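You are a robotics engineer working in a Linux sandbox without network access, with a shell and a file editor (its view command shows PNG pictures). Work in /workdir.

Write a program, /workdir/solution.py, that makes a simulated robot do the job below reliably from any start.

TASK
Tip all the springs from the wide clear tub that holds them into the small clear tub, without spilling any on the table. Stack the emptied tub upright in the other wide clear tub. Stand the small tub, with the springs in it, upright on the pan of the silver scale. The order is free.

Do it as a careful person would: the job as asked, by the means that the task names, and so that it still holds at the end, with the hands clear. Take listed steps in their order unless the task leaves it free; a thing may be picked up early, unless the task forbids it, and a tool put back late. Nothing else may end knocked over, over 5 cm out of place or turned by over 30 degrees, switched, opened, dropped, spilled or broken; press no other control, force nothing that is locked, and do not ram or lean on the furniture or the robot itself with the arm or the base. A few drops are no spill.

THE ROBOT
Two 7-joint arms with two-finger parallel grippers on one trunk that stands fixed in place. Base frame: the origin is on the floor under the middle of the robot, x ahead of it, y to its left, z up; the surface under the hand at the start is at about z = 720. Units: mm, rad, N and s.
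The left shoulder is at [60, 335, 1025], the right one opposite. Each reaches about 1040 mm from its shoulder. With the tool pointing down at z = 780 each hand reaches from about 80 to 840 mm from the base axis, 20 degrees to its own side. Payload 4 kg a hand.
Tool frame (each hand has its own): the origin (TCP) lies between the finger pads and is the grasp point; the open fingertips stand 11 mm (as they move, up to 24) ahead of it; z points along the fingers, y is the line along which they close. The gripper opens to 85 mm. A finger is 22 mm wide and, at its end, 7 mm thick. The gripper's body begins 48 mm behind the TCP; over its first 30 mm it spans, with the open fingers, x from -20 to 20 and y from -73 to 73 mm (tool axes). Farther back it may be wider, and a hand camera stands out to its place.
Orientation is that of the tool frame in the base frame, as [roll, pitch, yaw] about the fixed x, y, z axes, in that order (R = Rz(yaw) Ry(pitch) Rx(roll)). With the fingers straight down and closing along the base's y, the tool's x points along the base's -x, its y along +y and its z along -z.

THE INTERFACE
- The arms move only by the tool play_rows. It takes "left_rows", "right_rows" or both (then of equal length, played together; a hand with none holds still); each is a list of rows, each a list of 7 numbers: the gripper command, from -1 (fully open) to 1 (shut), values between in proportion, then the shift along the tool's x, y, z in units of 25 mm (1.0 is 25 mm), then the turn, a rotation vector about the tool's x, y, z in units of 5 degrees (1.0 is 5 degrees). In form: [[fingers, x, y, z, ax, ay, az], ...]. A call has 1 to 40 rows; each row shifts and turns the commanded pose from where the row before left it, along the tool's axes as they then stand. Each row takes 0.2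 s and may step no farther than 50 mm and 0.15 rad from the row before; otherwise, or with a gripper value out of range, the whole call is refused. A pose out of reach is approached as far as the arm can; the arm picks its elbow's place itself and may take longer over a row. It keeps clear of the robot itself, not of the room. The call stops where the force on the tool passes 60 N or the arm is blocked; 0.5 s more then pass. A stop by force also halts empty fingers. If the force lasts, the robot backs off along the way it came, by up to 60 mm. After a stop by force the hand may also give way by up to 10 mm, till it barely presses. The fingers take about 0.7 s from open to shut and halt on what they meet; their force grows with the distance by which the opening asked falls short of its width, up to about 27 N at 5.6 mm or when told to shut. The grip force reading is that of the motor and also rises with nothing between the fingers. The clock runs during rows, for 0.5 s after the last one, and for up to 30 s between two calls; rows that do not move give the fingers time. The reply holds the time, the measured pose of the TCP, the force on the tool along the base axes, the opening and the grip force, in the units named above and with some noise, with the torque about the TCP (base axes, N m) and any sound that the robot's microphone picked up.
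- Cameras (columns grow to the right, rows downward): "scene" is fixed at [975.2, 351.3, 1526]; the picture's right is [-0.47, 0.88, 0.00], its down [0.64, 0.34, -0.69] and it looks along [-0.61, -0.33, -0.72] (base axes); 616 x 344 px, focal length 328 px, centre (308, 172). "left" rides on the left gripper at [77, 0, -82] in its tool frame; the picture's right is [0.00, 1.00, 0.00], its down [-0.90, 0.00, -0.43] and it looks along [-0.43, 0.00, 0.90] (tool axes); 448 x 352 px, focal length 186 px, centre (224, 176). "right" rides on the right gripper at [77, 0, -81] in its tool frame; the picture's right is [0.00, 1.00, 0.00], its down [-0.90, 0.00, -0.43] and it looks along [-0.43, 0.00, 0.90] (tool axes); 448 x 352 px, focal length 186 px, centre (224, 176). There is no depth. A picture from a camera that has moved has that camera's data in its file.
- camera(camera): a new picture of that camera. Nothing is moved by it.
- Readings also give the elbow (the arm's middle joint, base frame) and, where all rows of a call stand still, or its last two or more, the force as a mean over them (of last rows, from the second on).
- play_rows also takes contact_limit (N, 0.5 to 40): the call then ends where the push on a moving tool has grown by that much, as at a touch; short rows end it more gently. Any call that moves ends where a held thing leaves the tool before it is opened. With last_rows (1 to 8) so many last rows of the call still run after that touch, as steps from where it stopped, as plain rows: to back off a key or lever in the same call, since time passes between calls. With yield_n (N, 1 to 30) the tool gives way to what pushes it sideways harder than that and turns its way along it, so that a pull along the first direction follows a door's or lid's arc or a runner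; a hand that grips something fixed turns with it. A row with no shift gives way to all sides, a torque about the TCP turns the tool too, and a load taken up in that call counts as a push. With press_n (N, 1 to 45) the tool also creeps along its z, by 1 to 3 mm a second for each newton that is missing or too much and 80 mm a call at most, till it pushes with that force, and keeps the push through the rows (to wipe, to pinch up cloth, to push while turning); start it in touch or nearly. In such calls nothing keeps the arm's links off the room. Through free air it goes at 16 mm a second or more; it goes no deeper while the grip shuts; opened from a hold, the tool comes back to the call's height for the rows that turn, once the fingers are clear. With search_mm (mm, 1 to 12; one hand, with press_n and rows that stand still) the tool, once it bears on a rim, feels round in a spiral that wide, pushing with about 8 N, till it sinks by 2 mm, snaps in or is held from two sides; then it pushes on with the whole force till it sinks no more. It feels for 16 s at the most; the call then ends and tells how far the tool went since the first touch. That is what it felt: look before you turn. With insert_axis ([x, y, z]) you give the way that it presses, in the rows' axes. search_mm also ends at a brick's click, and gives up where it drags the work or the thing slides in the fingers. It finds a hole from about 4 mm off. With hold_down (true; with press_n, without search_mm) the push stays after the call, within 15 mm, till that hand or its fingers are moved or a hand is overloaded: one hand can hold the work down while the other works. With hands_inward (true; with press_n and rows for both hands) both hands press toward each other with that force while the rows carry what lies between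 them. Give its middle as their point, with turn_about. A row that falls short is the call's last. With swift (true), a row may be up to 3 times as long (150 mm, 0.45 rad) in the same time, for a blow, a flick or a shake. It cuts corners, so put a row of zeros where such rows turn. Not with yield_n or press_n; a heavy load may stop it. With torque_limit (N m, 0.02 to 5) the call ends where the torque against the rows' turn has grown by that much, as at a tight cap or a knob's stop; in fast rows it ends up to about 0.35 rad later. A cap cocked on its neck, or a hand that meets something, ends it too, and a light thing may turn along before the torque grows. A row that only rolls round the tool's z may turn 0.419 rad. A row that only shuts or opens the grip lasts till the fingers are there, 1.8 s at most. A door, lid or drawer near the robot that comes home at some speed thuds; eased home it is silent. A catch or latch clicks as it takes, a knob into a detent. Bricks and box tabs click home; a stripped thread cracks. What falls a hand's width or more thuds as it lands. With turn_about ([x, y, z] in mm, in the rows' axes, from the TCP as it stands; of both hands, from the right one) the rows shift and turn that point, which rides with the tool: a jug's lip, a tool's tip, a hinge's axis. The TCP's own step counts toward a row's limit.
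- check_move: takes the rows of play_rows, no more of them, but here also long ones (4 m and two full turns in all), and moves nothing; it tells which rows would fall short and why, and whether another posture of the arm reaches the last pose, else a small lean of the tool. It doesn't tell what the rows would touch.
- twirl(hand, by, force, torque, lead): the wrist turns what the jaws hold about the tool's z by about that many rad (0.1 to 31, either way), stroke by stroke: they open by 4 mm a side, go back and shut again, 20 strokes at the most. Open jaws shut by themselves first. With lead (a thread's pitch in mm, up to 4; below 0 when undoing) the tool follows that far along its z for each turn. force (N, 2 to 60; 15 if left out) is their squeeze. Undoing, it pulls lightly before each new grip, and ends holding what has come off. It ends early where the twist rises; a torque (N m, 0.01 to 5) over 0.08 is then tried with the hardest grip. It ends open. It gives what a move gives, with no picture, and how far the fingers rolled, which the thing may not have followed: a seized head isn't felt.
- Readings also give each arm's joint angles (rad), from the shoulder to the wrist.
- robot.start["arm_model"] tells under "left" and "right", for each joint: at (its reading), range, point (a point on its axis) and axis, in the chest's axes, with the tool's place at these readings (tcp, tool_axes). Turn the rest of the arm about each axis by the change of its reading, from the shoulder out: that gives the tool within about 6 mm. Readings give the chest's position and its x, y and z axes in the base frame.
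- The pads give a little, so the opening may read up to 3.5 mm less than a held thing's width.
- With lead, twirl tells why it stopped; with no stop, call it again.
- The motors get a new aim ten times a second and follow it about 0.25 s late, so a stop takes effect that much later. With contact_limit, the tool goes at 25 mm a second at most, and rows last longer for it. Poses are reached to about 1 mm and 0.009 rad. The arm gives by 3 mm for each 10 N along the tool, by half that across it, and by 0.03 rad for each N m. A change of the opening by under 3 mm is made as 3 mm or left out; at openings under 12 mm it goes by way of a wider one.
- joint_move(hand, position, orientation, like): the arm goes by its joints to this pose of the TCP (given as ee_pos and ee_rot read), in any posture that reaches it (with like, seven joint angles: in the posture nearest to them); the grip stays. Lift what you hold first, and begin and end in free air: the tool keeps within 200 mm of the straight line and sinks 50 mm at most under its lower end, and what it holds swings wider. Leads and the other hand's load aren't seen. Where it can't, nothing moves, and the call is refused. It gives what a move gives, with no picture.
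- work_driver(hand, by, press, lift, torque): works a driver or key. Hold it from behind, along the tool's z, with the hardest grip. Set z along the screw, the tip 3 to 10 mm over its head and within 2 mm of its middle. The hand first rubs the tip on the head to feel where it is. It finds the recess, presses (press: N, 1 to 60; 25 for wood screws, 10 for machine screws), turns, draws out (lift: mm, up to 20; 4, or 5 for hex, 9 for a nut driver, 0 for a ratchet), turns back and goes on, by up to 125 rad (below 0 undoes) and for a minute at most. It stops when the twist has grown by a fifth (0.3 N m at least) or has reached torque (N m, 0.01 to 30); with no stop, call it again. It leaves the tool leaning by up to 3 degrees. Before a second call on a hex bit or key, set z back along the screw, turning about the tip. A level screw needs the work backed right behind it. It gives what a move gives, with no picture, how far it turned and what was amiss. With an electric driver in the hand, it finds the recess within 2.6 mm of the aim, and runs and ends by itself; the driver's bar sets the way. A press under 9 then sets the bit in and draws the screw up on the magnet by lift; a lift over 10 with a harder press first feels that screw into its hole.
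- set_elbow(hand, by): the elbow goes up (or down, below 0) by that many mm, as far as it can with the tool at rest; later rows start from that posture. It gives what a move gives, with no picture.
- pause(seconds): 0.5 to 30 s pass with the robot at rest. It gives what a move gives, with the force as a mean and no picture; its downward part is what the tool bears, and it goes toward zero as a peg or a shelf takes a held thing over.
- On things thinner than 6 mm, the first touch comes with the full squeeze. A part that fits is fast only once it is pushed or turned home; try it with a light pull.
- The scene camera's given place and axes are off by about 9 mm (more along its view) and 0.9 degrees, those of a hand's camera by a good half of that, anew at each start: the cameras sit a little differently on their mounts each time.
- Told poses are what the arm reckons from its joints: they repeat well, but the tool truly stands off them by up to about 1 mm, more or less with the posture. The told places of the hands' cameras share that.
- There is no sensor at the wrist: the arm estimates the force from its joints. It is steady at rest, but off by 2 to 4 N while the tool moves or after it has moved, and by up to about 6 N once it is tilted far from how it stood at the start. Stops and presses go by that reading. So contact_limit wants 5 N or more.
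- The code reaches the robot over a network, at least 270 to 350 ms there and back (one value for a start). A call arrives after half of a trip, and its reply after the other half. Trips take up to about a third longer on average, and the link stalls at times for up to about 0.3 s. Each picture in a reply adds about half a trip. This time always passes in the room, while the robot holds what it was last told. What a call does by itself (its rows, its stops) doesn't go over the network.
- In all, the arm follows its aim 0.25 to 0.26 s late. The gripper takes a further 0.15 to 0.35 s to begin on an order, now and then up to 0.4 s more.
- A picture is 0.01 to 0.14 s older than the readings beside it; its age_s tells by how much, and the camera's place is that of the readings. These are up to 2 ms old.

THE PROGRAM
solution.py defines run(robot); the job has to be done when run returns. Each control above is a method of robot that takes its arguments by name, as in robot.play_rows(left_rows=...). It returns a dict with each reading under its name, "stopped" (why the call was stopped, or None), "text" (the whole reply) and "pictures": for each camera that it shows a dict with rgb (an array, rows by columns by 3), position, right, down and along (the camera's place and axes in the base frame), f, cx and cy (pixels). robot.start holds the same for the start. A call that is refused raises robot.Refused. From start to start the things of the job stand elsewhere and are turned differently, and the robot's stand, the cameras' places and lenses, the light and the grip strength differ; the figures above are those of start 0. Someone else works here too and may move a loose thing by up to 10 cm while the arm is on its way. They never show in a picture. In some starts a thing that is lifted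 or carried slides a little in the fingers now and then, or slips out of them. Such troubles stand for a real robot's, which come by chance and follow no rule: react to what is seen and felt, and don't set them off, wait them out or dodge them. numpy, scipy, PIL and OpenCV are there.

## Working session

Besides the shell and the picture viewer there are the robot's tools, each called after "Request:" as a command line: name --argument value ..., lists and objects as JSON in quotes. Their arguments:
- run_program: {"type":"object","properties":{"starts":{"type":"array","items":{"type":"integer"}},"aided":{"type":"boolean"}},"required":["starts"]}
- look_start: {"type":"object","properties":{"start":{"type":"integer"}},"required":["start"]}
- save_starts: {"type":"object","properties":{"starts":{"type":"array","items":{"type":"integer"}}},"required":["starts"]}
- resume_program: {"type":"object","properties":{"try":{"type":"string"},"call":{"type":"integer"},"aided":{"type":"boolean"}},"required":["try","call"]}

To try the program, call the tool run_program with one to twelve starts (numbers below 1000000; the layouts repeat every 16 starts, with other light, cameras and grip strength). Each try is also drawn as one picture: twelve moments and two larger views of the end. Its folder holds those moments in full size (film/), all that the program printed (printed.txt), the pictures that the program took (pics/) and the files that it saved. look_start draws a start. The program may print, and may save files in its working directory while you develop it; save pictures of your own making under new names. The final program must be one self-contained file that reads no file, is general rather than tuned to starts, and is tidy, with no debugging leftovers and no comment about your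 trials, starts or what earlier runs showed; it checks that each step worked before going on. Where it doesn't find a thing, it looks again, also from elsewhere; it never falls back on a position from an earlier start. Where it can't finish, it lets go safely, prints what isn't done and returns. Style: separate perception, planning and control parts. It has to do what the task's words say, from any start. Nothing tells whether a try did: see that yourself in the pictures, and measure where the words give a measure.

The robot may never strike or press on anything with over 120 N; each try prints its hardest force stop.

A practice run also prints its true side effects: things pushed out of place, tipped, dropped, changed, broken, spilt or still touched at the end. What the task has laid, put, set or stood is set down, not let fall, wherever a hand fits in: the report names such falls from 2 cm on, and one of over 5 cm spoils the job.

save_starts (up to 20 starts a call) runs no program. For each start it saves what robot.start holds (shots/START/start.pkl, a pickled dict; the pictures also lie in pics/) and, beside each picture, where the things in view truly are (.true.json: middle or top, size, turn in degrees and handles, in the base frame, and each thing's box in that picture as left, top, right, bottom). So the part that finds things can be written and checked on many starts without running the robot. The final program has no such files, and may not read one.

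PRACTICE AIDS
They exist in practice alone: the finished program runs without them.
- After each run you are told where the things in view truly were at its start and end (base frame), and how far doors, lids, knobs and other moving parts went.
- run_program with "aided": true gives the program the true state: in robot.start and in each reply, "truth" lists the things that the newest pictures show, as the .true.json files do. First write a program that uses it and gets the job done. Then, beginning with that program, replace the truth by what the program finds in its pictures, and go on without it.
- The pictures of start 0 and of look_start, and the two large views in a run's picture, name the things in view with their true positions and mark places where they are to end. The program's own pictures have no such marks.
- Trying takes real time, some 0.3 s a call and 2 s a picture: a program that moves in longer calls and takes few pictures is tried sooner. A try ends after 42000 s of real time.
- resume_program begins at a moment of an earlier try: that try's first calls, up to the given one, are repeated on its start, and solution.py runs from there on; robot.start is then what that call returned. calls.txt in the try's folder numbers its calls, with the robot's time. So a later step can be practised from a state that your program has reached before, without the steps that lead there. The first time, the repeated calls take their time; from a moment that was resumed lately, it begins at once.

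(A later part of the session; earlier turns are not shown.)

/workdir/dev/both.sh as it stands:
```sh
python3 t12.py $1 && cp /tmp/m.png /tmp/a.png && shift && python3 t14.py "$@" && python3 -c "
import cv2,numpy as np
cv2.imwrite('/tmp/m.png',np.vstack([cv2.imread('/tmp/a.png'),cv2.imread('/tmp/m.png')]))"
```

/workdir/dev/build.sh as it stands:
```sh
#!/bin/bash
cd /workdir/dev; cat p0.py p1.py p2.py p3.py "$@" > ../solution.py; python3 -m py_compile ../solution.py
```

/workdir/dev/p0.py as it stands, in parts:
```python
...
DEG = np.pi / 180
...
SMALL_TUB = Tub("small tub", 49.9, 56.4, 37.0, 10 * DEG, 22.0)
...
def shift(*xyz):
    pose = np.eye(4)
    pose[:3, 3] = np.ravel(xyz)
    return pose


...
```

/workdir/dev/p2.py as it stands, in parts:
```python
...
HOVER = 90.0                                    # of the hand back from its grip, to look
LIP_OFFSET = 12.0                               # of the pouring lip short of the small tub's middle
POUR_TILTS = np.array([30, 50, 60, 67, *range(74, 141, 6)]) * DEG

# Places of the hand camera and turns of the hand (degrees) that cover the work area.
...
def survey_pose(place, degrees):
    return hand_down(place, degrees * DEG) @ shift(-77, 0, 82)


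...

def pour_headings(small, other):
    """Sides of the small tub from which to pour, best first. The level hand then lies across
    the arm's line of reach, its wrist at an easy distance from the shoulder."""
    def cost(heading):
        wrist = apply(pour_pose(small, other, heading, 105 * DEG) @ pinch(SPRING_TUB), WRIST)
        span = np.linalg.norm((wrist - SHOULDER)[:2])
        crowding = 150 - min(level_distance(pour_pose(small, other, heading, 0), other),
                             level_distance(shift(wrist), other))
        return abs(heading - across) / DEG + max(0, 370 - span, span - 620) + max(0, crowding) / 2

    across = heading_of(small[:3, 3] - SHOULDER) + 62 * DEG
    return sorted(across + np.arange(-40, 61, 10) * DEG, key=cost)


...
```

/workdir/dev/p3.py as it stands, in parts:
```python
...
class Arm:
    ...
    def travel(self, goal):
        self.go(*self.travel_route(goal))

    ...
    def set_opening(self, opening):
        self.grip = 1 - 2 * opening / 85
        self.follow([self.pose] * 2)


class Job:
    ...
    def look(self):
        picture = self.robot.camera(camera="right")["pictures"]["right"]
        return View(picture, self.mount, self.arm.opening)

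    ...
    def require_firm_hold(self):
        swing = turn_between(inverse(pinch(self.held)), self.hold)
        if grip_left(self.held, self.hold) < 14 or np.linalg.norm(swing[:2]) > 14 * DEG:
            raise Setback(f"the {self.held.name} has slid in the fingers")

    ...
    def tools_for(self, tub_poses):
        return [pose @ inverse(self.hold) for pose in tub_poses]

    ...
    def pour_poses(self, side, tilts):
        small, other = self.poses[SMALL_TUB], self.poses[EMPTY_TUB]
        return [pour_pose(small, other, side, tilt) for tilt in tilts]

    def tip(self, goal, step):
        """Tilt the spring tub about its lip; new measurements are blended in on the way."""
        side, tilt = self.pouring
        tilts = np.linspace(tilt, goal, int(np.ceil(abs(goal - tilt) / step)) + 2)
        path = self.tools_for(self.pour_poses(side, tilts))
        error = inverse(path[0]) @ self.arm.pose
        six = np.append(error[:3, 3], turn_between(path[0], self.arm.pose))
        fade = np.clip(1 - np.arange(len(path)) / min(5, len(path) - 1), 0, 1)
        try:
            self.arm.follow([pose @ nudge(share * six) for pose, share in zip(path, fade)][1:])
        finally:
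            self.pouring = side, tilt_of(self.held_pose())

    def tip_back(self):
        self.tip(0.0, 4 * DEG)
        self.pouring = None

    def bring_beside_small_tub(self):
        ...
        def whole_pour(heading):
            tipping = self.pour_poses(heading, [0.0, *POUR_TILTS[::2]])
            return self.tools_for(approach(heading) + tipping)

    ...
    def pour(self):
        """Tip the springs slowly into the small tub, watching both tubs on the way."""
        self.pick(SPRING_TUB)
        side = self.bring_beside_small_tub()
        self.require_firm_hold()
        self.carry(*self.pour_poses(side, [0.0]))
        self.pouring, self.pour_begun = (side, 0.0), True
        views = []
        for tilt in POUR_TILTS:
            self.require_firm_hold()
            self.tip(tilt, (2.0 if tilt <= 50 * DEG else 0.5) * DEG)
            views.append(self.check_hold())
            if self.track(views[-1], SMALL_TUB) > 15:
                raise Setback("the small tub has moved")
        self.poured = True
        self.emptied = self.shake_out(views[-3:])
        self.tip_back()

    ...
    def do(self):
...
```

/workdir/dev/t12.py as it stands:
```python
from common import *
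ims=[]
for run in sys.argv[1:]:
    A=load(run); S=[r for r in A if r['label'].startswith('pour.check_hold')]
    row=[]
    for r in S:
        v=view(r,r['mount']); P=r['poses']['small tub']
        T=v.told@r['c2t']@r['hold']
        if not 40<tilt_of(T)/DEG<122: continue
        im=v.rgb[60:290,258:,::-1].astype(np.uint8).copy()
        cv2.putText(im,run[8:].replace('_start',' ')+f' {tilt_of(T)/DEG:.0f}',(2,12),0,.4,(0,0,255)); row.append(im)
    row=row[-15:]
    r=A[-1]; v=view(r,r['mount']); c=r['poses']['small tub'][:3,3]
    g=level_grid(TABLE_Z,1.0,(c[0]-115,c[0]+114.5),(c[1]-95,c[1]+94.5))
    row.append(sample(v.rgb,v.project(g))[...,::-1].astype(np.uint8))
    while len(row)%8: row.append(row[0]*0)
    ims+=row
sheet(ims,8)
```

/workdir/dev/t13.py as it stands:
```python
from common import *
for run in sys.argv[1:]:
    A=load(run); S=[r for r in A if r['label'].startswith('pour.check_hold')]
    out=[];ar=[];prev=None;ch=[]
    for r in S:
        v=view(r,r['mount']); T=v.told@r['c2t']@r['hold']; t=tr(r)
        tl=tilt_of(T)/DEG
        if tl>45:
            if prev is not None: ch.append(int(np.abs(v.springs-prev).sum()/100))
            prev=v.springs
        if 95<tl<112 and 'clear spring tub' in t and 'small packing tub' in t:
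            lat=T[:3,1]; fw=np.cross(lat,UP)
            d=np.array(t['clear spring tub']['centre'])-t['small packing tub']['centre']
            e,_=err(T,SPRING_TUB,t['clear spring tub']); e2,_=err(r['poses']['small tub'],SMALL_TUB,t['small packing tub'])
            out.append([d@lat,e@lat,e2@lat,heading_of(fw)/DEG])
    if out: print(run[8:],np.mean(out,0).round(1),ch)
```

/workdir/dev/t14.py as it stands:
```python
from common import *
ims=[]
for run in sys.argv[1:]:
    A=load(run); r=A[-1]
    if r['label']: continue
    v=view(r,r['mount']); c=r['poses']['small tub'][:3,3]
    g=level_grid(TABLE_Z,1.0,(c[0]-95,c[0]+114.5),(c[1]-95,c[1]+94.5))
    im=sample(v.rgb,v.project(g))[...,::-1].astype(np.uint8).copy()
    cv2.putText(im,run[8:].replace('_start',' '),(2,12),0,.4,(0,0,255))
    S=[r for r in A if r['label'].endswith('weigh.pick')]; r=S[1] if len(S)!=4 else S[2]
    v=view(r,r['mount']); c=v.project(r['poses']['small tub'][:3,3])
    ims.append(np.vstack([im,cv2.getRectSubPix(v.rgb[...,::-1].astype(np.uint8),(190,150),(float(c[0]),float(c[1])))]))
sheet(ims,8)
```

Request:
run_program --starts '[106,123,43]' --aided true

```text
start 106: the program ran to its end; ended at 252 s after 96 calls; force stops 0; side effects: none; picture: runs/029_start106/film.png
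truly, at the start (base frame, mm): clear spring tub middle [272.0, 189.0, 751.0], turned 4.0 degrees; small packing tub middle [380.0, -138.0, 748.0], turned 180.0 degrees; empty clear tub middle [577.0, -224.0, 751.0], turned -67.0 degrees; small scale pan top [690.0, 2.0, 738.0], turned 180.0 degrees; cord lock barrel middle [401.0, 147.0, 725.0], turned 165.0 degrees; cord lock barrel middle [444.0, 189.0, 725.0], turned -124.0 degrees; cord lock barrel middle [463.0, 204.0, 725.0], turned -46.0 degrees; cord lock barrel middle [483.0, 203.0, 725.0], turned 14.0 degrees; cord lock barrel middle [363.0, -48.0, 725.0], turned -85.0 degrees; small scale tare button middle [635.0, 106.0, 739.0], slid to -0.0 (shut 0.0, open 2.0); cord lock barrel middle [495.0, 237.0, 731.0], turned 115.0 degrees; cord lock barrel middle [502.0, 276.0, 750.0], turned 127.0 degrees; cord lock barrel middle [521.0, 279.0, 752.0], turned -160.0 degrees; cord lock barrel middle [475.0, 236.0, 725.0], turned -37.0 degrees; cord lock barrel middle [514.0, 254.0, 737.0], turned -25.0 degrees; cord lock barrel middle [290.0, 20.0, 725.0], turned 180.0 degrees
truly, at the end (base frame, mm): clear spring tub middle [577.0, -223.0, 775.0], turned -44.0 degrees; small packing tub middle [689.0, 2.0, 766.0], turned 178.0 degrees; empty clear tub middle [577.0, -223.0, 751.0], turned -67.0 degrees; small scale pan top [690.0, 2.0, 738.0], turned 180.0 degrees; steel spring middle [327.0, -151.0, 722.0], turned -144.0 degrees; steel spring middle [314.0, -148.0, 722.0], turned -104.0 degrees; steel spring middle [318.0, -166.0, 722.0], turned 55.0 degrees; cord lock barrel middle [363.0, -48.0, 725.0], turned -85.0 degrees; steel spring middle [305.0, -168.0, 722.0], turned 83.0 degrees; cord lock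 barrel middle [330.0, -56.0, 725.0], turned -5.0 degrees; cord lock barrel middle [297.0, -61.0, 725.0], turned -145.0 degrees; cord lock button middle [349.0, -281.0, 729.0], slid to -0.0 (shut 0.0, open 5.0); cord lock barrel middle [289.0, -26.0, 725.0], turned 93.0 degrees; cord lock plunger middle [453.0, 0.0, 723.0], turned 111.0 degrees; finished cord lock middle [338.0, -285.0, 729.0], turned 108.0 degrees; cord lock button middle [305.0, -291.0, 729.0], slid to -0.0 (shut 0.0, open 5.0)
truly, parts that move: small scale tare button slides from 0 (shut) to 2 (open) mm: -0 at the start, -0 to -0 on the way, -0 at the end; cord lock button slides from 0 (shut) to 5 (open) mm: -0 at the start, -0 to -0 on the way, -0 at the end
Done.

start 123: the program ran to its end; ended at 243 s after 96 calls; force stops 0; side effects: none; picture: runs/029_start123/film.png
truly, at the start (base frame, mm): clear spring tub middle [334.0, 229.0, 751.0], turned -179.0 degrees; small packing tub middle [430.0, -138.0, 748.0], turned 180.0 degrees; empty clear tub middle [679.0, -220.0, 751.0], turned -91.0 degrees; small scale pan top [740.0, 2.0, 738.0], turned 180.0 degrees; cord lock barrel middle [451.0, 147.0, 725.0], turned 165.0 degrees; cord lock barrel middle [494.0, 189.0, 725.0], turned -124.0 degrees; cord lock barrel middle [513.0, 204.0, 725.0], turned -46.0 degrees; cord lock barrel middle [340.0, 20.0, 725.0], turned 180.0 degrees; cord lock barrel middle [533.0, 203.0, 725.0], turned 14.0 degrees; finished cord lock middle [388.0, -285.0, 729.0], turned 108.0 degrees; cord lock barrel middle [413.0, -48.0, 725.0], turned -85.0 degrees; finished cord lock middle [345.0, -285.0, 729.0], turned 62.0 degrees; cord lock barrel middle [545.0, 237.0, 731.0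], turned 115.0 degrees; cord lock barrel middle [525.0, 236.0, 725.0], turned -37.0 degrees; green parts tray middle [345.0, -305.0, 737.0], turned -178.0 degrees; cord lock barrel middle [380.0, -56.0, 725.0], turned -5.0 degrees
truly, at the end (base frame, mm): clear spring tub middle [677.0, -219.0, 777.0], turned 130.0 degrees; small packing tub middle [739.0, 3.0, 766.0], turned -177.0 degrees; empty clear tub middle [679.0, -219.0, 751.0], turned -91.0 degrees; small scale pan top [740.0, 2.0, 738.0], turned 180.0 degrees; steel spring middle [377.0, -151.0, 722.0], turned -144.0 degrees; steel spring middle [364.0, -148.0, 722.0], turned -104.0 degrees; steel spring middle [368.0, -166.0, 722.0], turned 55.0 degrees; steel spring middle [355.0, -168.0, 722.0], turned 83.0 degrees; cord lock barrel middle [413.0, -48.0, 725.0], turned -85.0 degrees; cord lock barrel middle [380.0, -56.0, 725.0], turned -5.0 degrees; cord lock barrel middle [347.0, -61.0, 725.0], turned -145.0 degrees; cord lock button middle [399.0, -281.0, 729.0], slid to -0.0 (shut 0.0, open 5.0); finished cord lock middle [388.0, -285.0, 729.0], turned 108.0 degrees; cord lock barrel middle [339.0, -26.0, 725.0], turned 93.0 degrees; cord lock plunger middle [503.0, 0.0, 723.0], turned 111.0 degrees; cord lock button middle [355.0, -291.0, 729.0], slid to -0.0 (shut 0.0, open 5.0)
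truly, parts that move: small scale tare button slides from 0 (shut) to 2 (open) mm: -0 at the start, -0 to -0 on the way, -0 at the end; cord lock button slides from 0 (shut) to 5 (open) mm: -0 at the start, -0 to -0 on the way, -0 at the end
Done.

start 43: the program ran to its end; ended at 246 s after 96 calls; force stops 0; side effects: none; picture: runs/029_start43/film.png
truly, at the start (base frame, mm): clear spring tub middle [334.0, 229.0, 751.0], turned -179.0 degrees; small packing tub middle [430.0, -137.0, 748.0], turned -180.0 degrees; empty clear tub middle [679.0, -220.0, 751.0], turned -91.0 degrees; small scale pan top [740.0, 2.0, 738.0], turned 180.0 degrees; cord lock barrel middle [451.0, 147.0, 725.0], turned 165.0 degrees; cord lock barrel middle [494.0, 189.0, 725.0], turned -123.0 degrees; cord lock barrel middle [340.0, 20.0, 725.0], turned -180.0 degrees; cord lock barrel middle [513.0, 204.0, 725.0], turned -46.0 degrees; finished cord lock middle [388.0, -285.0, 729.0], turned 108.0 degrees; cord lock barrel middle [413.0, -48.0, 725.0], turned -85.0 degrees; cord lock barrel middle [533.0, 203.0, 725.0], turned 14.0 degrees; finished cord lock middle [345.0, -285.0, 729.0], turned 62.0 degrees; green parts tray middle [345.0, -305.0, 737.0], turned -178.0 degrees; cord lock barrel middle [380.0, -56.0, 725.0], turned -5.0 degrees; finished cord lock middle [388.0, -325.0, 729.0], turned 77.0 degrees; cord lock barrel middle [339.0, -26.0, 725.0], turned 93.0 degrees
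truly, at the end (base frame, mm): clear spring tub middle [679.0, -219.0, 775.0], turned 134.0 degrees; small packing tub middle [738.0, 0.0, 766.0], turned 180.0 degrees; empty clear tub middle [679.0, -219.0, 751.0], turned -91.0 degrees; small scale pan top [740.0, 2.0, 738.0], turned -180.0 degrees; steel spring middle [377.0, -151.0, 722.0], turned -144.0 degrees; steel spring middle [387.0, -176.0, 722.0], turned 167.0 degrees; steel spring middle [365.0, -148.0, 722.0], turned -104.0 degrees; steel spring middle [368.0, -166.0, 722.0], turned 55.0 degrees; steel spring middle [355.0, -168.0, 722.0], turned 83.0 degrees; cord lock barrel middle [413.0, -48.0, 725.0], turned -85.0 degrees; cord lock barrel middle [380.0, -56.0, 725.0], turned -5.0 degrees; cord lock barrel middle [347.0, -60.0, 725.0], turned -145.0 degrees; cord lock button middle [399.0, -281.0, 729.0], slid to -0.0 (shut 0.0, open 5.0); finished cord lock middle [388.0, -285.0, 729.0], turned 108.0 degrees; cord lock barrel middle [339.0, -26.0, 725.0], turned 93.0 degrees; cord lock plunger middle [503.0, 0.0, 723.0], turned 111.0 degrees
truly, parts that move: small scale tare button slides from 0 (shut) to 2 (open) mm: -0 at the start, -0 to -0 on the way, -0 at the end; cord lock button slides from 0 (shut) to 5 (open) mm: -0 at the start, -0 to -0 on the way, -0 at the end
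Done.
```

```bash
cd /workdir/dev && rm /tmp/m.png; bash both.sh ../runs/028_start106 ../runs/028* ../runs/029*
```

```text
(no output)
```

View /tmp/m.png

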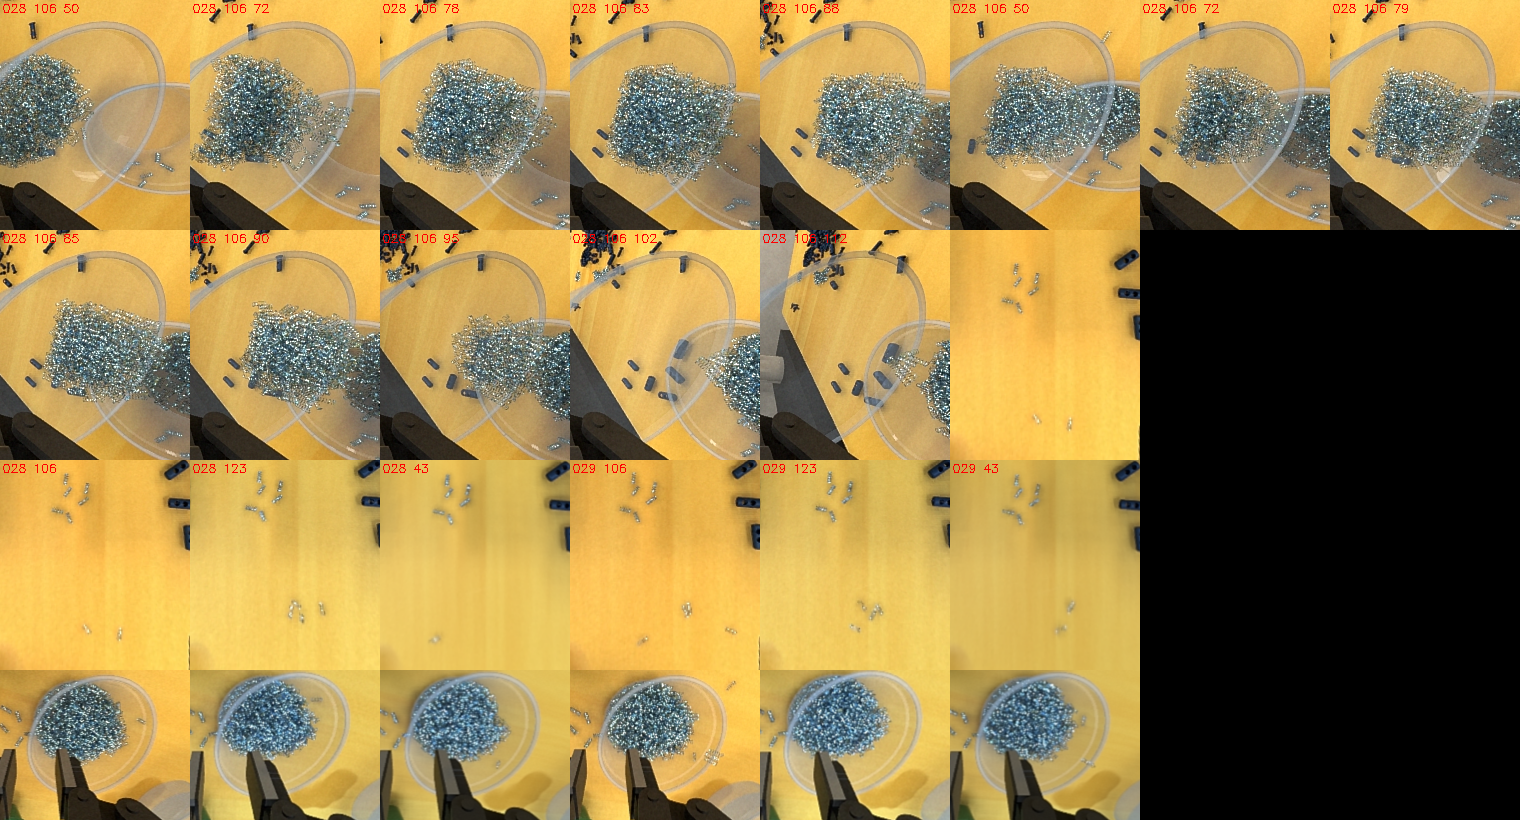

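```bash
cd /workdir/dev && sed -i 's/^PLAN = .*/LIP_OFFSET = 0.0; PLAN = [(30, 2, 0), (50, 2, 0), (72, 1, 0), *[(t, .01, 1) for t in (79, 83, 86, 89, 92, 96, 102)], (112, .3, 1), (128, 1, 0), (134, 1, 0), (140, 1, 0)]/; s/^JIG, ROLL.*/JIG, ROLL, SIDE_OFF = 8.0, 4.0, -12.0/' e8.py && ./build.sh rec.py e8.py
```

```text
(no output)
```

Request:
run_program --starts '[106,123,43]' --aided true

```text
start 106: the program ran to its end; ended at 233 s after 92 calls; force stops 0; side effects: none; picture: runs/030_start106/film.png
truly, at the start (base frame, mm): clear spring tub middle [272.0, 189.0, 751.0], turned 4.0 degrees; small packing tub middle [380.0, -138.0, 748.0], turned 180.0 degrees; empty clear tub middle [577.0, -224.0, 751.0], turned -67.0 degrees; small scale pan top [690.0, 2.0, 738.0], turned 180.0 degrees; cord lock barrel middle [401.0, 147.0, 725.0], turned 165.0 degrees; cord lock barrel middle [444.0, 189.0, 725.0], turned -124.0 degrees; cord lock barrel middle [463.0, 204.0, 725.0], turned -46.0 degrees; cord lock barrel middle [483.0, 203.0, 725.0], turned 14.0 degrees; cord lock barrel middle [363.0, -48.0, 725.0], turned -85.0 degrees; small scale tare button middle [635.0, 106.0, 739.0], slid to -0.0 (shut 0.0, open 2.0); cord lock barrel middle [495.0, 237.0, 731.0], turned 115.0 degrees; cord lock barrel middle [502.0, 276.0, 750.0], turned 127.0 degrees; cord lock barrel middle [521.0, 279.0, 752.0], turned -160.0 degrees; cord lock barrel middle [475.0, 236.0, 725.0], turned -37.0 degrees; cord lock barrel middle [514.0, 254.0, 737.0], turned -25.0 degrees; cord lock barrel middle [290.0, 20.0, 725.0], turned 180.0 degrees
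truly, at the end (base frame, mm): clear spring tub middle [578.0, -225.0, 775.0], turned -46.0 degrees; small packing tub middle [689.0, 2.0, 766.0], turned 178.0 degrees; empty clear tub middle [578.0, -224.0, 751.0], turned -68.0 degrees; small scale pan top [690.0, 2.0, 738.0], turned 180.0 degrees; steel spring middle [327.0, -151.0, 722.0], turned -144.0 degrees; steel spring middle [314.0, -148.0, 722.0], turned -104.0 degrees; steel spring middle [318.0, -166.0, 722.0], turned 55.0 degrees; steel spring middle [305.0, -168.0, 722.0], turned 83.0 degrees; cord lock barrel middle [363.0, -48.0, 725.0], turned -85.0 degrees; cord lock barrel middle [330.0, -56.0, 725.0], turned -5.0 degrees; cord lock barrel middle [297.0, -61.0, 725.0], turned -145.0 degrees; cord lock button middle [349.0, -281.0, 729.0], slid to -0.0 (shut 0.0, open 5.0); finished cord lock middle [338.0, -285.0, 729.0], turned 108.0 degrees; cord lock barrel middle [289.0, -26.0, 725.0], turned 93.0 degrees; cord lock plunger middle [453.0, 0.0, 723.0], turned 111.0 degrees; cord lock button middle [305.0, -291.0, 729.0], slid to -0.0 (shut 0.0, open 5.0)
truly, parts that move: small scale tare button slides from 0 (shut) to 2 (open) mm: -0 at the start, -0 to -0 on the way, -0 at the end; cord lock button slides from 0 (shut) to 5 (open) mm: -0 at the start, -0 to -0 on the way, -0 at the end
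Done.

start 123: the program ran to its end; ended at 227 s after 92 calls; force stops 0; side effects: spilled 1 ml, and the words allow no drop; picture: runs/030_start123/film.png
truly, at the start (base frame, mm): clear spring tub middle [334.0, 229.0, 751.0], turned -179.0 degrees; small packing tub middle [430.0, -138.0, 748.0], turned 180.0 degrees; empty clear tub middle [679.0, -220.0, 751.0], turned -91.0 degrees; small scale pan top [740.0, 2.0, 738.0], turned 180.0 degrees; cord lock barrel middle [451.0, 147.0, 725.0], turned 165.0 degrees; cord lock barrel middle [494.0, 189.0, 725.0], turned -124.0 degrees; cord lock barrel middle [513.0, 204.0, 725.0], turned -46.0 degrees; cord lock barrel middle [340.0, 20.0, 725.0], turned 180.0 degrees; cord lock barrel middle [533.0, 203.0, 725.0], turned 14.0 degrees; finished cord lock middle [388.0, -285.0, 729.0], turned 108.0 degrees; cord lock barrel middle [413.0, -48.0, 725.0], turned -85.0 degrees; finished cord lock middle [345.0, -285.0, 729.0], turned 62.0 degrees; cord lock barrel middle [545.0, 237.0, 731.0], turned 115.0 degrees; cord lock barrel middle [525.0, 236.0, 725.0], turned -37.0 degrees; green parts tray middle [345.0, -305.0, 737.0], turned -178.0 degrees; cord lock barrel middle [380.0, -56.0, 725.0], turned -5.0 degrees
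truly, at the end (base frame, mm): clear spring tub middle [675.0, -219.0, 775.0], turned 132.0 degrees; small packing tub middle [740.0, 1.0, 766.0], turned 178.0 degrees; empty clear tub middle [675.0, -220.0, 751.0], turned -94.0 degrees; small scale pan top [740.0, 2.0, 738.0], turned 180.0 degrees; steel spring middle [377.0, -151.0, 722.0], turned -144.0 degrees; steel spring middle [387.0, -176.0, 722.0], turned 167.0 degrees; steel spring middle [364.0, -148.0, 722.0], turned -104.0 degrees; steel spring middle [368.0, -166.0, 722.0], turned 55.0 degrees; steel spring middle [355.0, -168.0, 722.0], turned 83.0 degrees; cord lock barrel middle [413.0, -48.0, 725.0], turned -85.0 degrees; cord lock barrel middle [380.0, -56.0, 725.0], turned -5.0 degrees; cord lock barrel middle [347.0, -61.0, 725.0], turned -145.0 degrees; cord lock button middle [399.0, -281.0, 729.0], slid to -0.0 (shut 0.0, open 5.0); finished cord lock middle [388.0, -285.0, 729.0], turned 108.0 degrees; cord lock barrel middle [339.0, -26.0, 725.0], turned 93.0 degrees; cord lock plunger middle [503.0, 0.0, 723.0], turned 111.0 degrees
truly, parts that move: small scale tare button slides from 0 (shut) to 2 (open) mm: -0 at the start, -0 to -0 on the way, -0 at the end; cord lock button slides from 0 (shut) to 5 (open) mm: -0 at the start, -0 to -0 on the way, -0 at the end
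Done.

start 43: the program ran to its end; ended at 225 s after 92 calls; force stops 0; side effects: none; picture: runs/030_start43/film.png
truly, at the start (base frame, mm): clear spring tub middle [334.0, 229.0, 751.0], turned -179.0 degrees; small packing tub middle [430.0, -137.0, 748.0], turned -180.0 degrees; empty clear tub middle [679.0, -220.0, 751.0], turned -91.0 degrees; small scale pan top [740.0, 2.0, 738.0], turned 180.0 degrees; cord lock barrel middle [451.0, 147.0, 725.0], turned 165.0 degrees; cord lock barrel middle [494.0, 189.0, 725.0], turned -123.0 degrees; cord lock barrel middle [340.0, 20.0, 725.0], turned -180.0 degrees; cord lock barrel middle [513.0, 204.0, 725.0], turned -46.0 degrees; finished cord lock middle [388.0, -285.0, 729.0], turned 108.0 degrees; cord lock barrel middle [413.0, -48.0, 725.0], turned -85.0 degrees; cord lock barrel middle [533.0, 203.0, 725.0], turned 14.0 degrees; finished cord lock middle [345.0, -285.0, 729.0], turned 62.0 degrees; green parts tray middle [345.0, -305.0, 737.0], turned -178.0 degrees; cord lock barrel middle [380.0, -56.0, 725.0], turned -5.0 degrees; finished cord lock middle [388.0, -325.0, 729.0], turned 77.0 degrees; cord lock barrel middle [339.0, -26.0, 725.0], turned 93.0 degrees
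truly, at the end (base frame, mm): clear spring tub middle [680.0, -221.0, 776.0], turned 134.0 degrees; small packing tub middle [740.0, -1.0, 766.0], turned 177.0 degrees; empty clear tub middle [681.0, -220.0, 751.0], turned -92.0 degrees; small scale pan top [740.0, 2.0, 738.0], turned 180.0 degrees; steel spring middle [377.0, -151.0, 722.0], turned -144.0 degrees; steel spring middle [387.0, -176.0, 722.0], turned 167.0 degrees; steel spring middle [365.0, -148.0, 722.0], turned -104.0 degrees; steel spring middle [368.0, -166.0, 722.0], turned 55.0 degrees; steel spring middle [355.0, -168.0, 722.0], turned 83.0 degrees; cord lock barrel middle [413.0, -48.0, 725.0], turned -85.0 degrees; cord lock barrel middle [380.0, -56.0, 725.0], turned -5.0 degrees; cord lock barrel middle [347.0, -60.0, 725.0], turned -145.0 degrees; cord lock button middle [399.0, -281.0, 729.0], slid to -0.0 (shut 0.0, open 5.0); cord lock barrel middle [339.0, -26.0, 725.0], turned 93.0 degrees; finished cord lock middle [388.0, -285.0, 729.0], turned 108.0 degrees; cord lock plunger middle [503.0, 0.0, 723.0], turned 111.0 degrees
truly, parts that move: small scale tare button slides from 0 (shut) to 2 (open) mm: -0 at the start, -0 to -0 on the way, -0 at the end; cord lock button slides from 0 (shut) to 5 (open) mm: -0 at the start, -0 to -0 on the way, -0 at the end
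Done.
```

```bash
cd /workdir/dev && sed -i 's/^JIG, ROLL.*/JIG, ROLL, SIDE_OFF = 8.0, 4.0, 12.0/' e8.py && ./build.sh rec.py e8.py
```

```text
(no output)
```

Request:
run_program --starts '[106,123,43]' --aided true

```text
start 106: the program ran to its end; ended at 233 s after 92 calls; force stops 0; side effects: none; picture: runs/031_start106/film.png
truly, at the start (base frame, mm): clear spring tub middle [272.0, 189.0, 751.0], turned 4.0 degrees; small packing tub middle [380.0, -138.0, 748.0], turned 180.0 degrees; empty clear tub middle [577.0, -224.0, 751.0], turned -67.0 degrees; small scale pan top [690.0, 2.0, 738.0], turned 180.0 degrees; cord lock barrel middle [401.0, 147.0, 725.0], turned 165.0 degrees; cord lock barrel middle [444.0, 189.0, 725.0], turned -124.0 degrees; cord lock barrel middle [463.0, 204.0, 725.0], turned -46.0 degrees; cord lock barrel middle [483.0, 203.0, 725.0], turned 14.0 degrees; cord lock barrel middle [363.0, -48.0, 725.0], turned -85.0 degrees; small scale tare button middle [635.0, 106.0, 739.0], slid to -0.0 (shut 0.0, open 2.0); cord lock barrel middle [495.0, 237.0, 731.0], turned 115.0 degrees; cord lock barrel middle [502.0, 276.0, 750.0], turned 127.0 degrees; cord lock barrel middle [521.0, 279.0, 752.0], turned -160.0 degrees; cord lock barrel middle [475.0, 236.0, 725.0], turned -37.0 degrees; cord lock barrel middle [514.0, 254.0, 737.0], turned -25.0 degrees; cord lock barrel middle [290.0, 20.0, 725.0], turned 180.0 degrees
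truly, at the end (base frame, mm): clear spring tub middle [577.0, -224.0, 775.0], turned -44.0 degrees; small packing tub middle [690.0, 3.0, 766.0], turned 176.0 degrees; empty clear tub middle [576.0, -224.0, 751.0], turned -67.0 degrees; small scale pan top [690.0, 2.0, 738.0], turned 180.0 degrees; steel spring middle [344.0, -165.0, 722.0], turned 110.0 degrees; steel spring middle [327.0, -151.0, 722.0], turned -144.0 degrees; steel spring middle [316.0, -144.0, 722.0], turned -115.0 degrees; steel spring middle [305.0, -168.0, 722.0], turned 83.0 degrees; cord lock barrel middle [363.0, -48.0, 725.0], turned -85.0 degrees; cord lock barrel middle [330.0, -56.0, 725.0], turned -5.0 degrees; cord lock barrel middle [297.0, -61.0, 725.0], turned -145.0 degrees; cord lock button middle [349.0, -281.0, 729.0], slid to -0.0 (shut 0.0, open 5.0); cord lock barrel middle [289.0, -26.0, 725.0], turned 93.0 degrees; finished cord lock middle [338.0, -285.0, 729.0], turned 108.0 degrees; cord lock plunger middle [453.0, 0.0, 723.0], turned 111.0 degrees; cord lock button middle [305.0, -291.0, 729.0], slid to -0.0 (shut 0.0, open 5.0)
truly, parts that move: small scale tare button slides from 0 (shut) to 2 (open) mm: -0 at the start, -0 to -0 on the way, -0 at the end; cord lock button slides from 0 (shut) to 5 (open) mm: -0 at the start, -0 to -0 on the way, -0 at the end
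Done.

start 123: the program ran to its end; ended at 241 s after 98 calls; force stops 0; side effects: none; picture: runs/031_start123/film.png
truly, at the start (base frame, mm): clear spring tub middle [334.0, 229.0, 751.0], turned -179.0 degrees; small packing tub middle [430.0, -138.0, 748.0], turned 180.0 degrees; empty clear tub middle [679.0, -220.0, 751.0], turned -91.0 degrees; small scale pan top [740.0, 2.0, 738.0], turned 180.0 degrees; cord lock barrel middle [451.0, 147.0, 725.0], turned 165.0 degrees; cord lock barrel middle [494.0, 189.0, 725.0], turned -124.0 degrees; cord lock barrel middle [513.0, 204.0, 725.0], turned -46.0 degrees; cord lock barrel middle [340.0, 20.0, 725.0], turned 180.0 degrees; cord lock barrel middle [533.0, 203.0, 725.0], turned 14.0 degrees; finished cord lock middle [388.0, -285.0, 729.0], turned 108.0 degrees; cord lock barrel middle [413.0, -48.0, 725.0], turned -85.0 degrees; finished cord lock middle [345.0, -285.0, 729.0], turned 62.0 degrees; cord lock barrel middle [545.0, 237.0, 731.0], turned 115.0 degrees; cord lock barrel middle [525.0, 236.0, 725.0], turned -37.0 degrees; green parts tray middle [345.0, -305.0, 737.0], turned -178.0 degrees; cord lock barrel middle [380.0, -56.0, 725.0], turned -5.0 degrees
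truly, at the end (base frame, mm): clear spring tub middle [681.0, -221.0, 778.0], turned 124.0 degrees; small packing tub middle [740.0, 2.0, 766.0], turned -180.0 degrees; empty clear tub middle [680.0, -221.0, 751.0], turned -90.0 degrees; small scale pan top [740.0, 2.0, 738.0], turned 180.0 degrees; steel spring middle [387.0, -176.0, 722.0], turned 167.0 degrees; steel spring middle [377.0, -151.0, 722.0], turned -144.0 degrees; steel spring middle [364.0, -148.0, 722.0], turned -104.0 degrees; steel spring middle [368.0, -166.0, 722.0], turned 55.0 degrees; steel spring middle [355.0, -168.0, 722.0], turned 83.0 degrees; cord lock barrel middle [413.0, -48.0, 725.0], turned -85.0 degrees; cord lock barrel middle [380.0, -56.0, 725.0], turned -5.0 degrees; cord lock barrel middle [347.0, -61.0, 725.0], turned -145.0 degrees; cord lock button middle [399.0, -281.0, 729.0], slid to -0.0 (shut 0.0, open 5.0); finished cord lock middle [388.0, -285.0, 729.0], turned 108.0 degrees; cord lock barrel middle [339.0, -26.0, 725.0], turned 93.0 degrees; cord lock plunger middle [503.0, 0.0, 723.0], turned 111.0 degrees
truly, parts that move: small scale tare button slides from 0 (shut) to 2 (open) mm: -0 at the start, -0 to -0 on the way, -0 at the end; cord lock button slides from 0 (shut) to 5 (open) mm: -0 at the start, -0 to -0 on the way, -0 at the end
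Done.

start 43: the program ran to its end; ended at 225 s after 92 calls; force stops 0; side effects: none; picture: runs/031_start43/film.png
truly, at the start (base frame, mm): clear spring tub middle [334.0, 229.0, 751.0], turned -179.0 degrees; small packing tub middle [430.0, -137.0, 748.0], turned -180.0 degrees; empty clear tub middle [679.0, -220.0, 751.0], turned -91.0 degrees; small scale pan top [740.0, 2.0, 738.0], turned 180.0 degrees; cord lock barrel middle [451.0, 147.0, 725.0], turned 165.0 degrees; cord lock barrel middle [494.0, 189.0, 725.0], turned -123.0 degrees; cord lock barrel middle [340.0, 20.0, 725.0], turned -180.0 degrees; cord lock barrel middle [513.0, 204.0, 725.0], turned -46.0 degrees; finished cord lock middle [388.0, -285.0, 729.0], turned 108.0 degrees; cord lock barrel middle [413.0, -48.0, 725.0], turned -85.0 degrees; cord lock barrel middle [533.0, 203.0, 725.0], turned 14.0 degrees; finished cord lock middle [345.0, -285.0, 729.0], turned 62.0 degrees; green parts tray middle [345.0, -305.0, 737.0], turned -178.0 degrees; cord lock barrel middle [380.0, -56.0, 725.0], turned -5.0 degrees; finished cord lock middle [388.0, -325.0, 729.0], turned 77.0 degrees; cord lock barrel middle [339.0, -26.0, 725.0], turned 93.0 degrees
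truly, at the end (base frame, mm): clear spring tub middle [679.0, -221.0, 775.0], turned 135.0 degrees; small packing tub middle [738.0, 1.0, 766.0], turned 178.0 degrees; empty clear tub middle [679.0, -221.0, 751.0], turned -91.0 degrees; small scale pan top [740.0, 2.0, 738.0], turned 180.0 degrees; steel spring middle [394.0, -165.0, 722.0], turned 110.0 degrees; steel spring middle [377.0, -151.0, 722.0], turned -144.0 degrees; steel spring middle [387.0, -176.0, 722.0], turned 167.0 degrees; steel spring middle [368.0, -166.0, 722.0], turned 55.0 degrees; steel spring middle [355.0, -168.0, 722.0], turned 83.0 degrees; cord lock barrel middle [413.0, -48.0, 725.0], turned -85.0 degrees; cord lock barrel middle [380.0, -56.0, 725.0], turned -5.0 degrees; cord lock barrel middle [347.0, -60.0, 725.0], turned -145.0 degrees; cord lock button middle [399.0, -281.0, 729.0], slid to -0.0 (shut 0.0, open 5.0); finished cord lock middle [388.0, -285.0, 729.0], turned 108.0 degrees; cord lock barrel middle [339.0, -26.0, 725.0], turned 93.0 degrees; cord lock plunger middle [503.0, 0.0, 723.0], turned 111.0 degrees
truly, parts that move: small scale tare button slides from 0 (shut) to 2 (open) mm: -0 at the start, -0 to -0 on the way, -0 at the end; cord lock button slides from 0 (shut) to 5 (open) mm: -0 at the start, -0 to -0 on the way, -0 at the end
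Done.
```

```bash
cd /workdir/dev && rm /tmp/m.png; python3 t14.py ../runs/030* ../runs/031*
```

```text
(no output)
```

View /tmp/m.png

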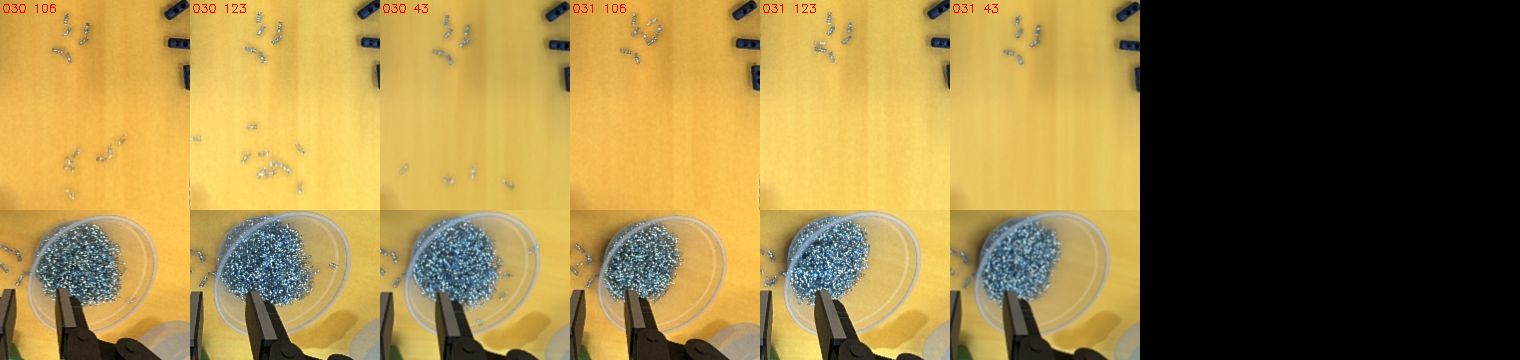

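```bash
cd /workdir/dev && for r in ../runs/0{17,21,22,23,24,27,28,29,30,31}_start123 ../runs/0{13,22}_start36; do echo ${r:8} $(grep -o "depth [0-9]*" $r/log.txt | head -22 | cut -c7-); done; python3 t13.py ../runs/030* ../runs/031* | cut -c1-50
```

```text
017_start123 26 26 26 26 27 27 27 27 27 27 27 27 27 27 27 29 29 35 37 34 25 28
021_start123 26 26 26 26 26 26 31 31 35 35 36 36 36 36 37 37 37 37 37 41 41 41
022_start123 26 26 26 26 26 26 26 26 26 26 26 26 26 29 29 30 29 29 25 26 28 33
023_start123 26 26 26 27 27 27 27 27 27 26 26 26 26 27 27 27 27 27 23 22 22 28
024_start123 25 25 25 25 28 28 31 31 34 34 34 34 38 38 38 42 42 42 42 42 42 42
027_start123 26 26 26 26 30 31 36 36 39 39 39 39 39 39 40 40 41 42 42 42 42 42
028_start123 27 27 27 27 34 34 34 39 40 40 40 40 40 40 41 41 41 42 42 41 41 42
029_start123 27 27 27 27 35 35 35 40 40 41 41 41 42 42 42 42 42 42 35 42 42 42
030_start123 26 26 26 27 28 28 27 29 29 32 35 40 40 41 42 42 42 42 42 42 21 21
031_start123 25 25 25 25 30 30 30 34 34 39 40 40 40 42 42 42 42 42 42 42 22 22
013_start36 27 28 27 28 30 30 30 30 30 30 30 30 31 31 30 30 30 30 28 31 32 32
022_start36 26 27 26 28 29 29 29 30 30 30 30 34 35 35 38 39 39 38 39 36 34 40
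030_start106 [-13.7  -0.   -0.5  93.4] [32, 54, 23
030_start123 [-14.2  -1.6  -2.4  89.8] [68, 72, 26
030_start43 [-12.2   1.2   0.6  90.1] [67, 68, 32,
031_start106 [10.8  0.  -0.7 93.5] [43, 40, 26, 18
031_start123 [10.7 -1.2 -1.8 89.7] [82, 77, 30, 29
031_start43 [11.9  1.4  0.5 89.9] [62, 70, 20, 26,
```

```bash
cd /workdir/dev && python3 - <<'E'
import re
def sub(f,a,b):
    s=open(f).read(); assert s.count(a)==1,(f,a,s.count(a)); open(f,'w').write(s.replace(a,b))
sub('p2.py','''LIP_OFFSET = 12.0                               # of the pouring lip short of the small tub's middle
POUR_TILTS = np.array([30, 50, 60, 67, *range(74, 141, 6)]) * DEG
''','''LIP_OFFSET = 10.0                               # of the pouring lip short of the small tub's middle

# Stages of the pour: the tilt reached (degrees), the rows taken and the jiggle to and fro.
# Jiggled, the tangled springs trickle out instead of slumping as wide as the small tub.
POUR_STAGES = [(30, 16, 0), (50, 11, 0), (61, 16, 0), (72, 20, 0),
               *((tilt, 24, 8) for tilt in (77, 81, 84, 86, 88, 90, 92, 94, 97, 101, 108)),
               (118, 20, 0), (128, 12, 0), (134, 8, 0), (140, 8, 0)]
''')
sub('p2.py','''def pour_headings(small, other):''','''def jiggled(path, heading, by):
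    """The path with its inner poses shifted by turns toward this heading and away from it."""
    way = by * np.array([np.cos(heading), np.sin(heading), 0])
    inner = [shift((-1) ** k * way) @ pose for k, pose in enumerate(path[1:-1])]
    return [path[0], *inner, path[-1]]


def pour_headings(small, other):''')
sub('p3.py','''    def tip(self, goal, step):
        """Tilt the spring tub about its lip; new measurements are blended in on the way."""
        side, tilt = self.pouring
        tilts = np.linspace(tilt, goal, int(np.ceil(abs(goal - tilt) / step)) + 2)
        path = self.tools_for(self.pour_poses(side, tilts))
''','''    def tip(self, goal, rows, jiggle=0):
        """Tilt the spring tub about its lip; new measurements are blended in on the way."""
        side, tilt = self.pouring
        tub_poses = self.pour_poses(side, np.linspace(tilt, goal, rows + 1))
        path = jiggled(self.tools_for(tub_poses), side, jiggle)
''')
sub('p3.py','self.tip(0.0, 4 * DEG)','self.tip(0.0, 2 + int(self.pouring[1] / (4 * DEG)))')
sub('p3.py','tipping = self.pour_poses(heading, [0.0, *POUR_TILTS[::2]])','tipping = self.pour_poses(heading, np.linspace(0, POUR_STAGES[-1][0] * DEG, 10))')
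sub('p3.py','''        for tilt in POUR_TILTS:
            self.require_firm_hold()
            self.tip(tilt, (2.0 if tilt <= 50 * DEG else 0.5) * DEG)
''','''        for degrees, rows, jiggle in POUR_STAGES:
            self.require_firm_hold()
            self.tip(degrees * DEG, rows, jiggle)
''')
E
cat > e10.py <<'E'

def experiment(job):
    _w = job.weigh; was = []
    def weigh2(): was.append(job.poses[SMALL_TUB][:3, 3].copy()); _w()
    job.weigh = weigh2
    job.do()
    if not was: return
    was = was[0]
    job.arm.travel(survey_pose((was[0] - 70, was[1], 930), 0))
    job.arm.set_opening(85)
    job.poses[SMALL_TUB] = shift(was)
    job.look()
E
grep -n POUR_TILTS p?.py; ./build.sh rec.py e10.py
```

```text
(no output)
```

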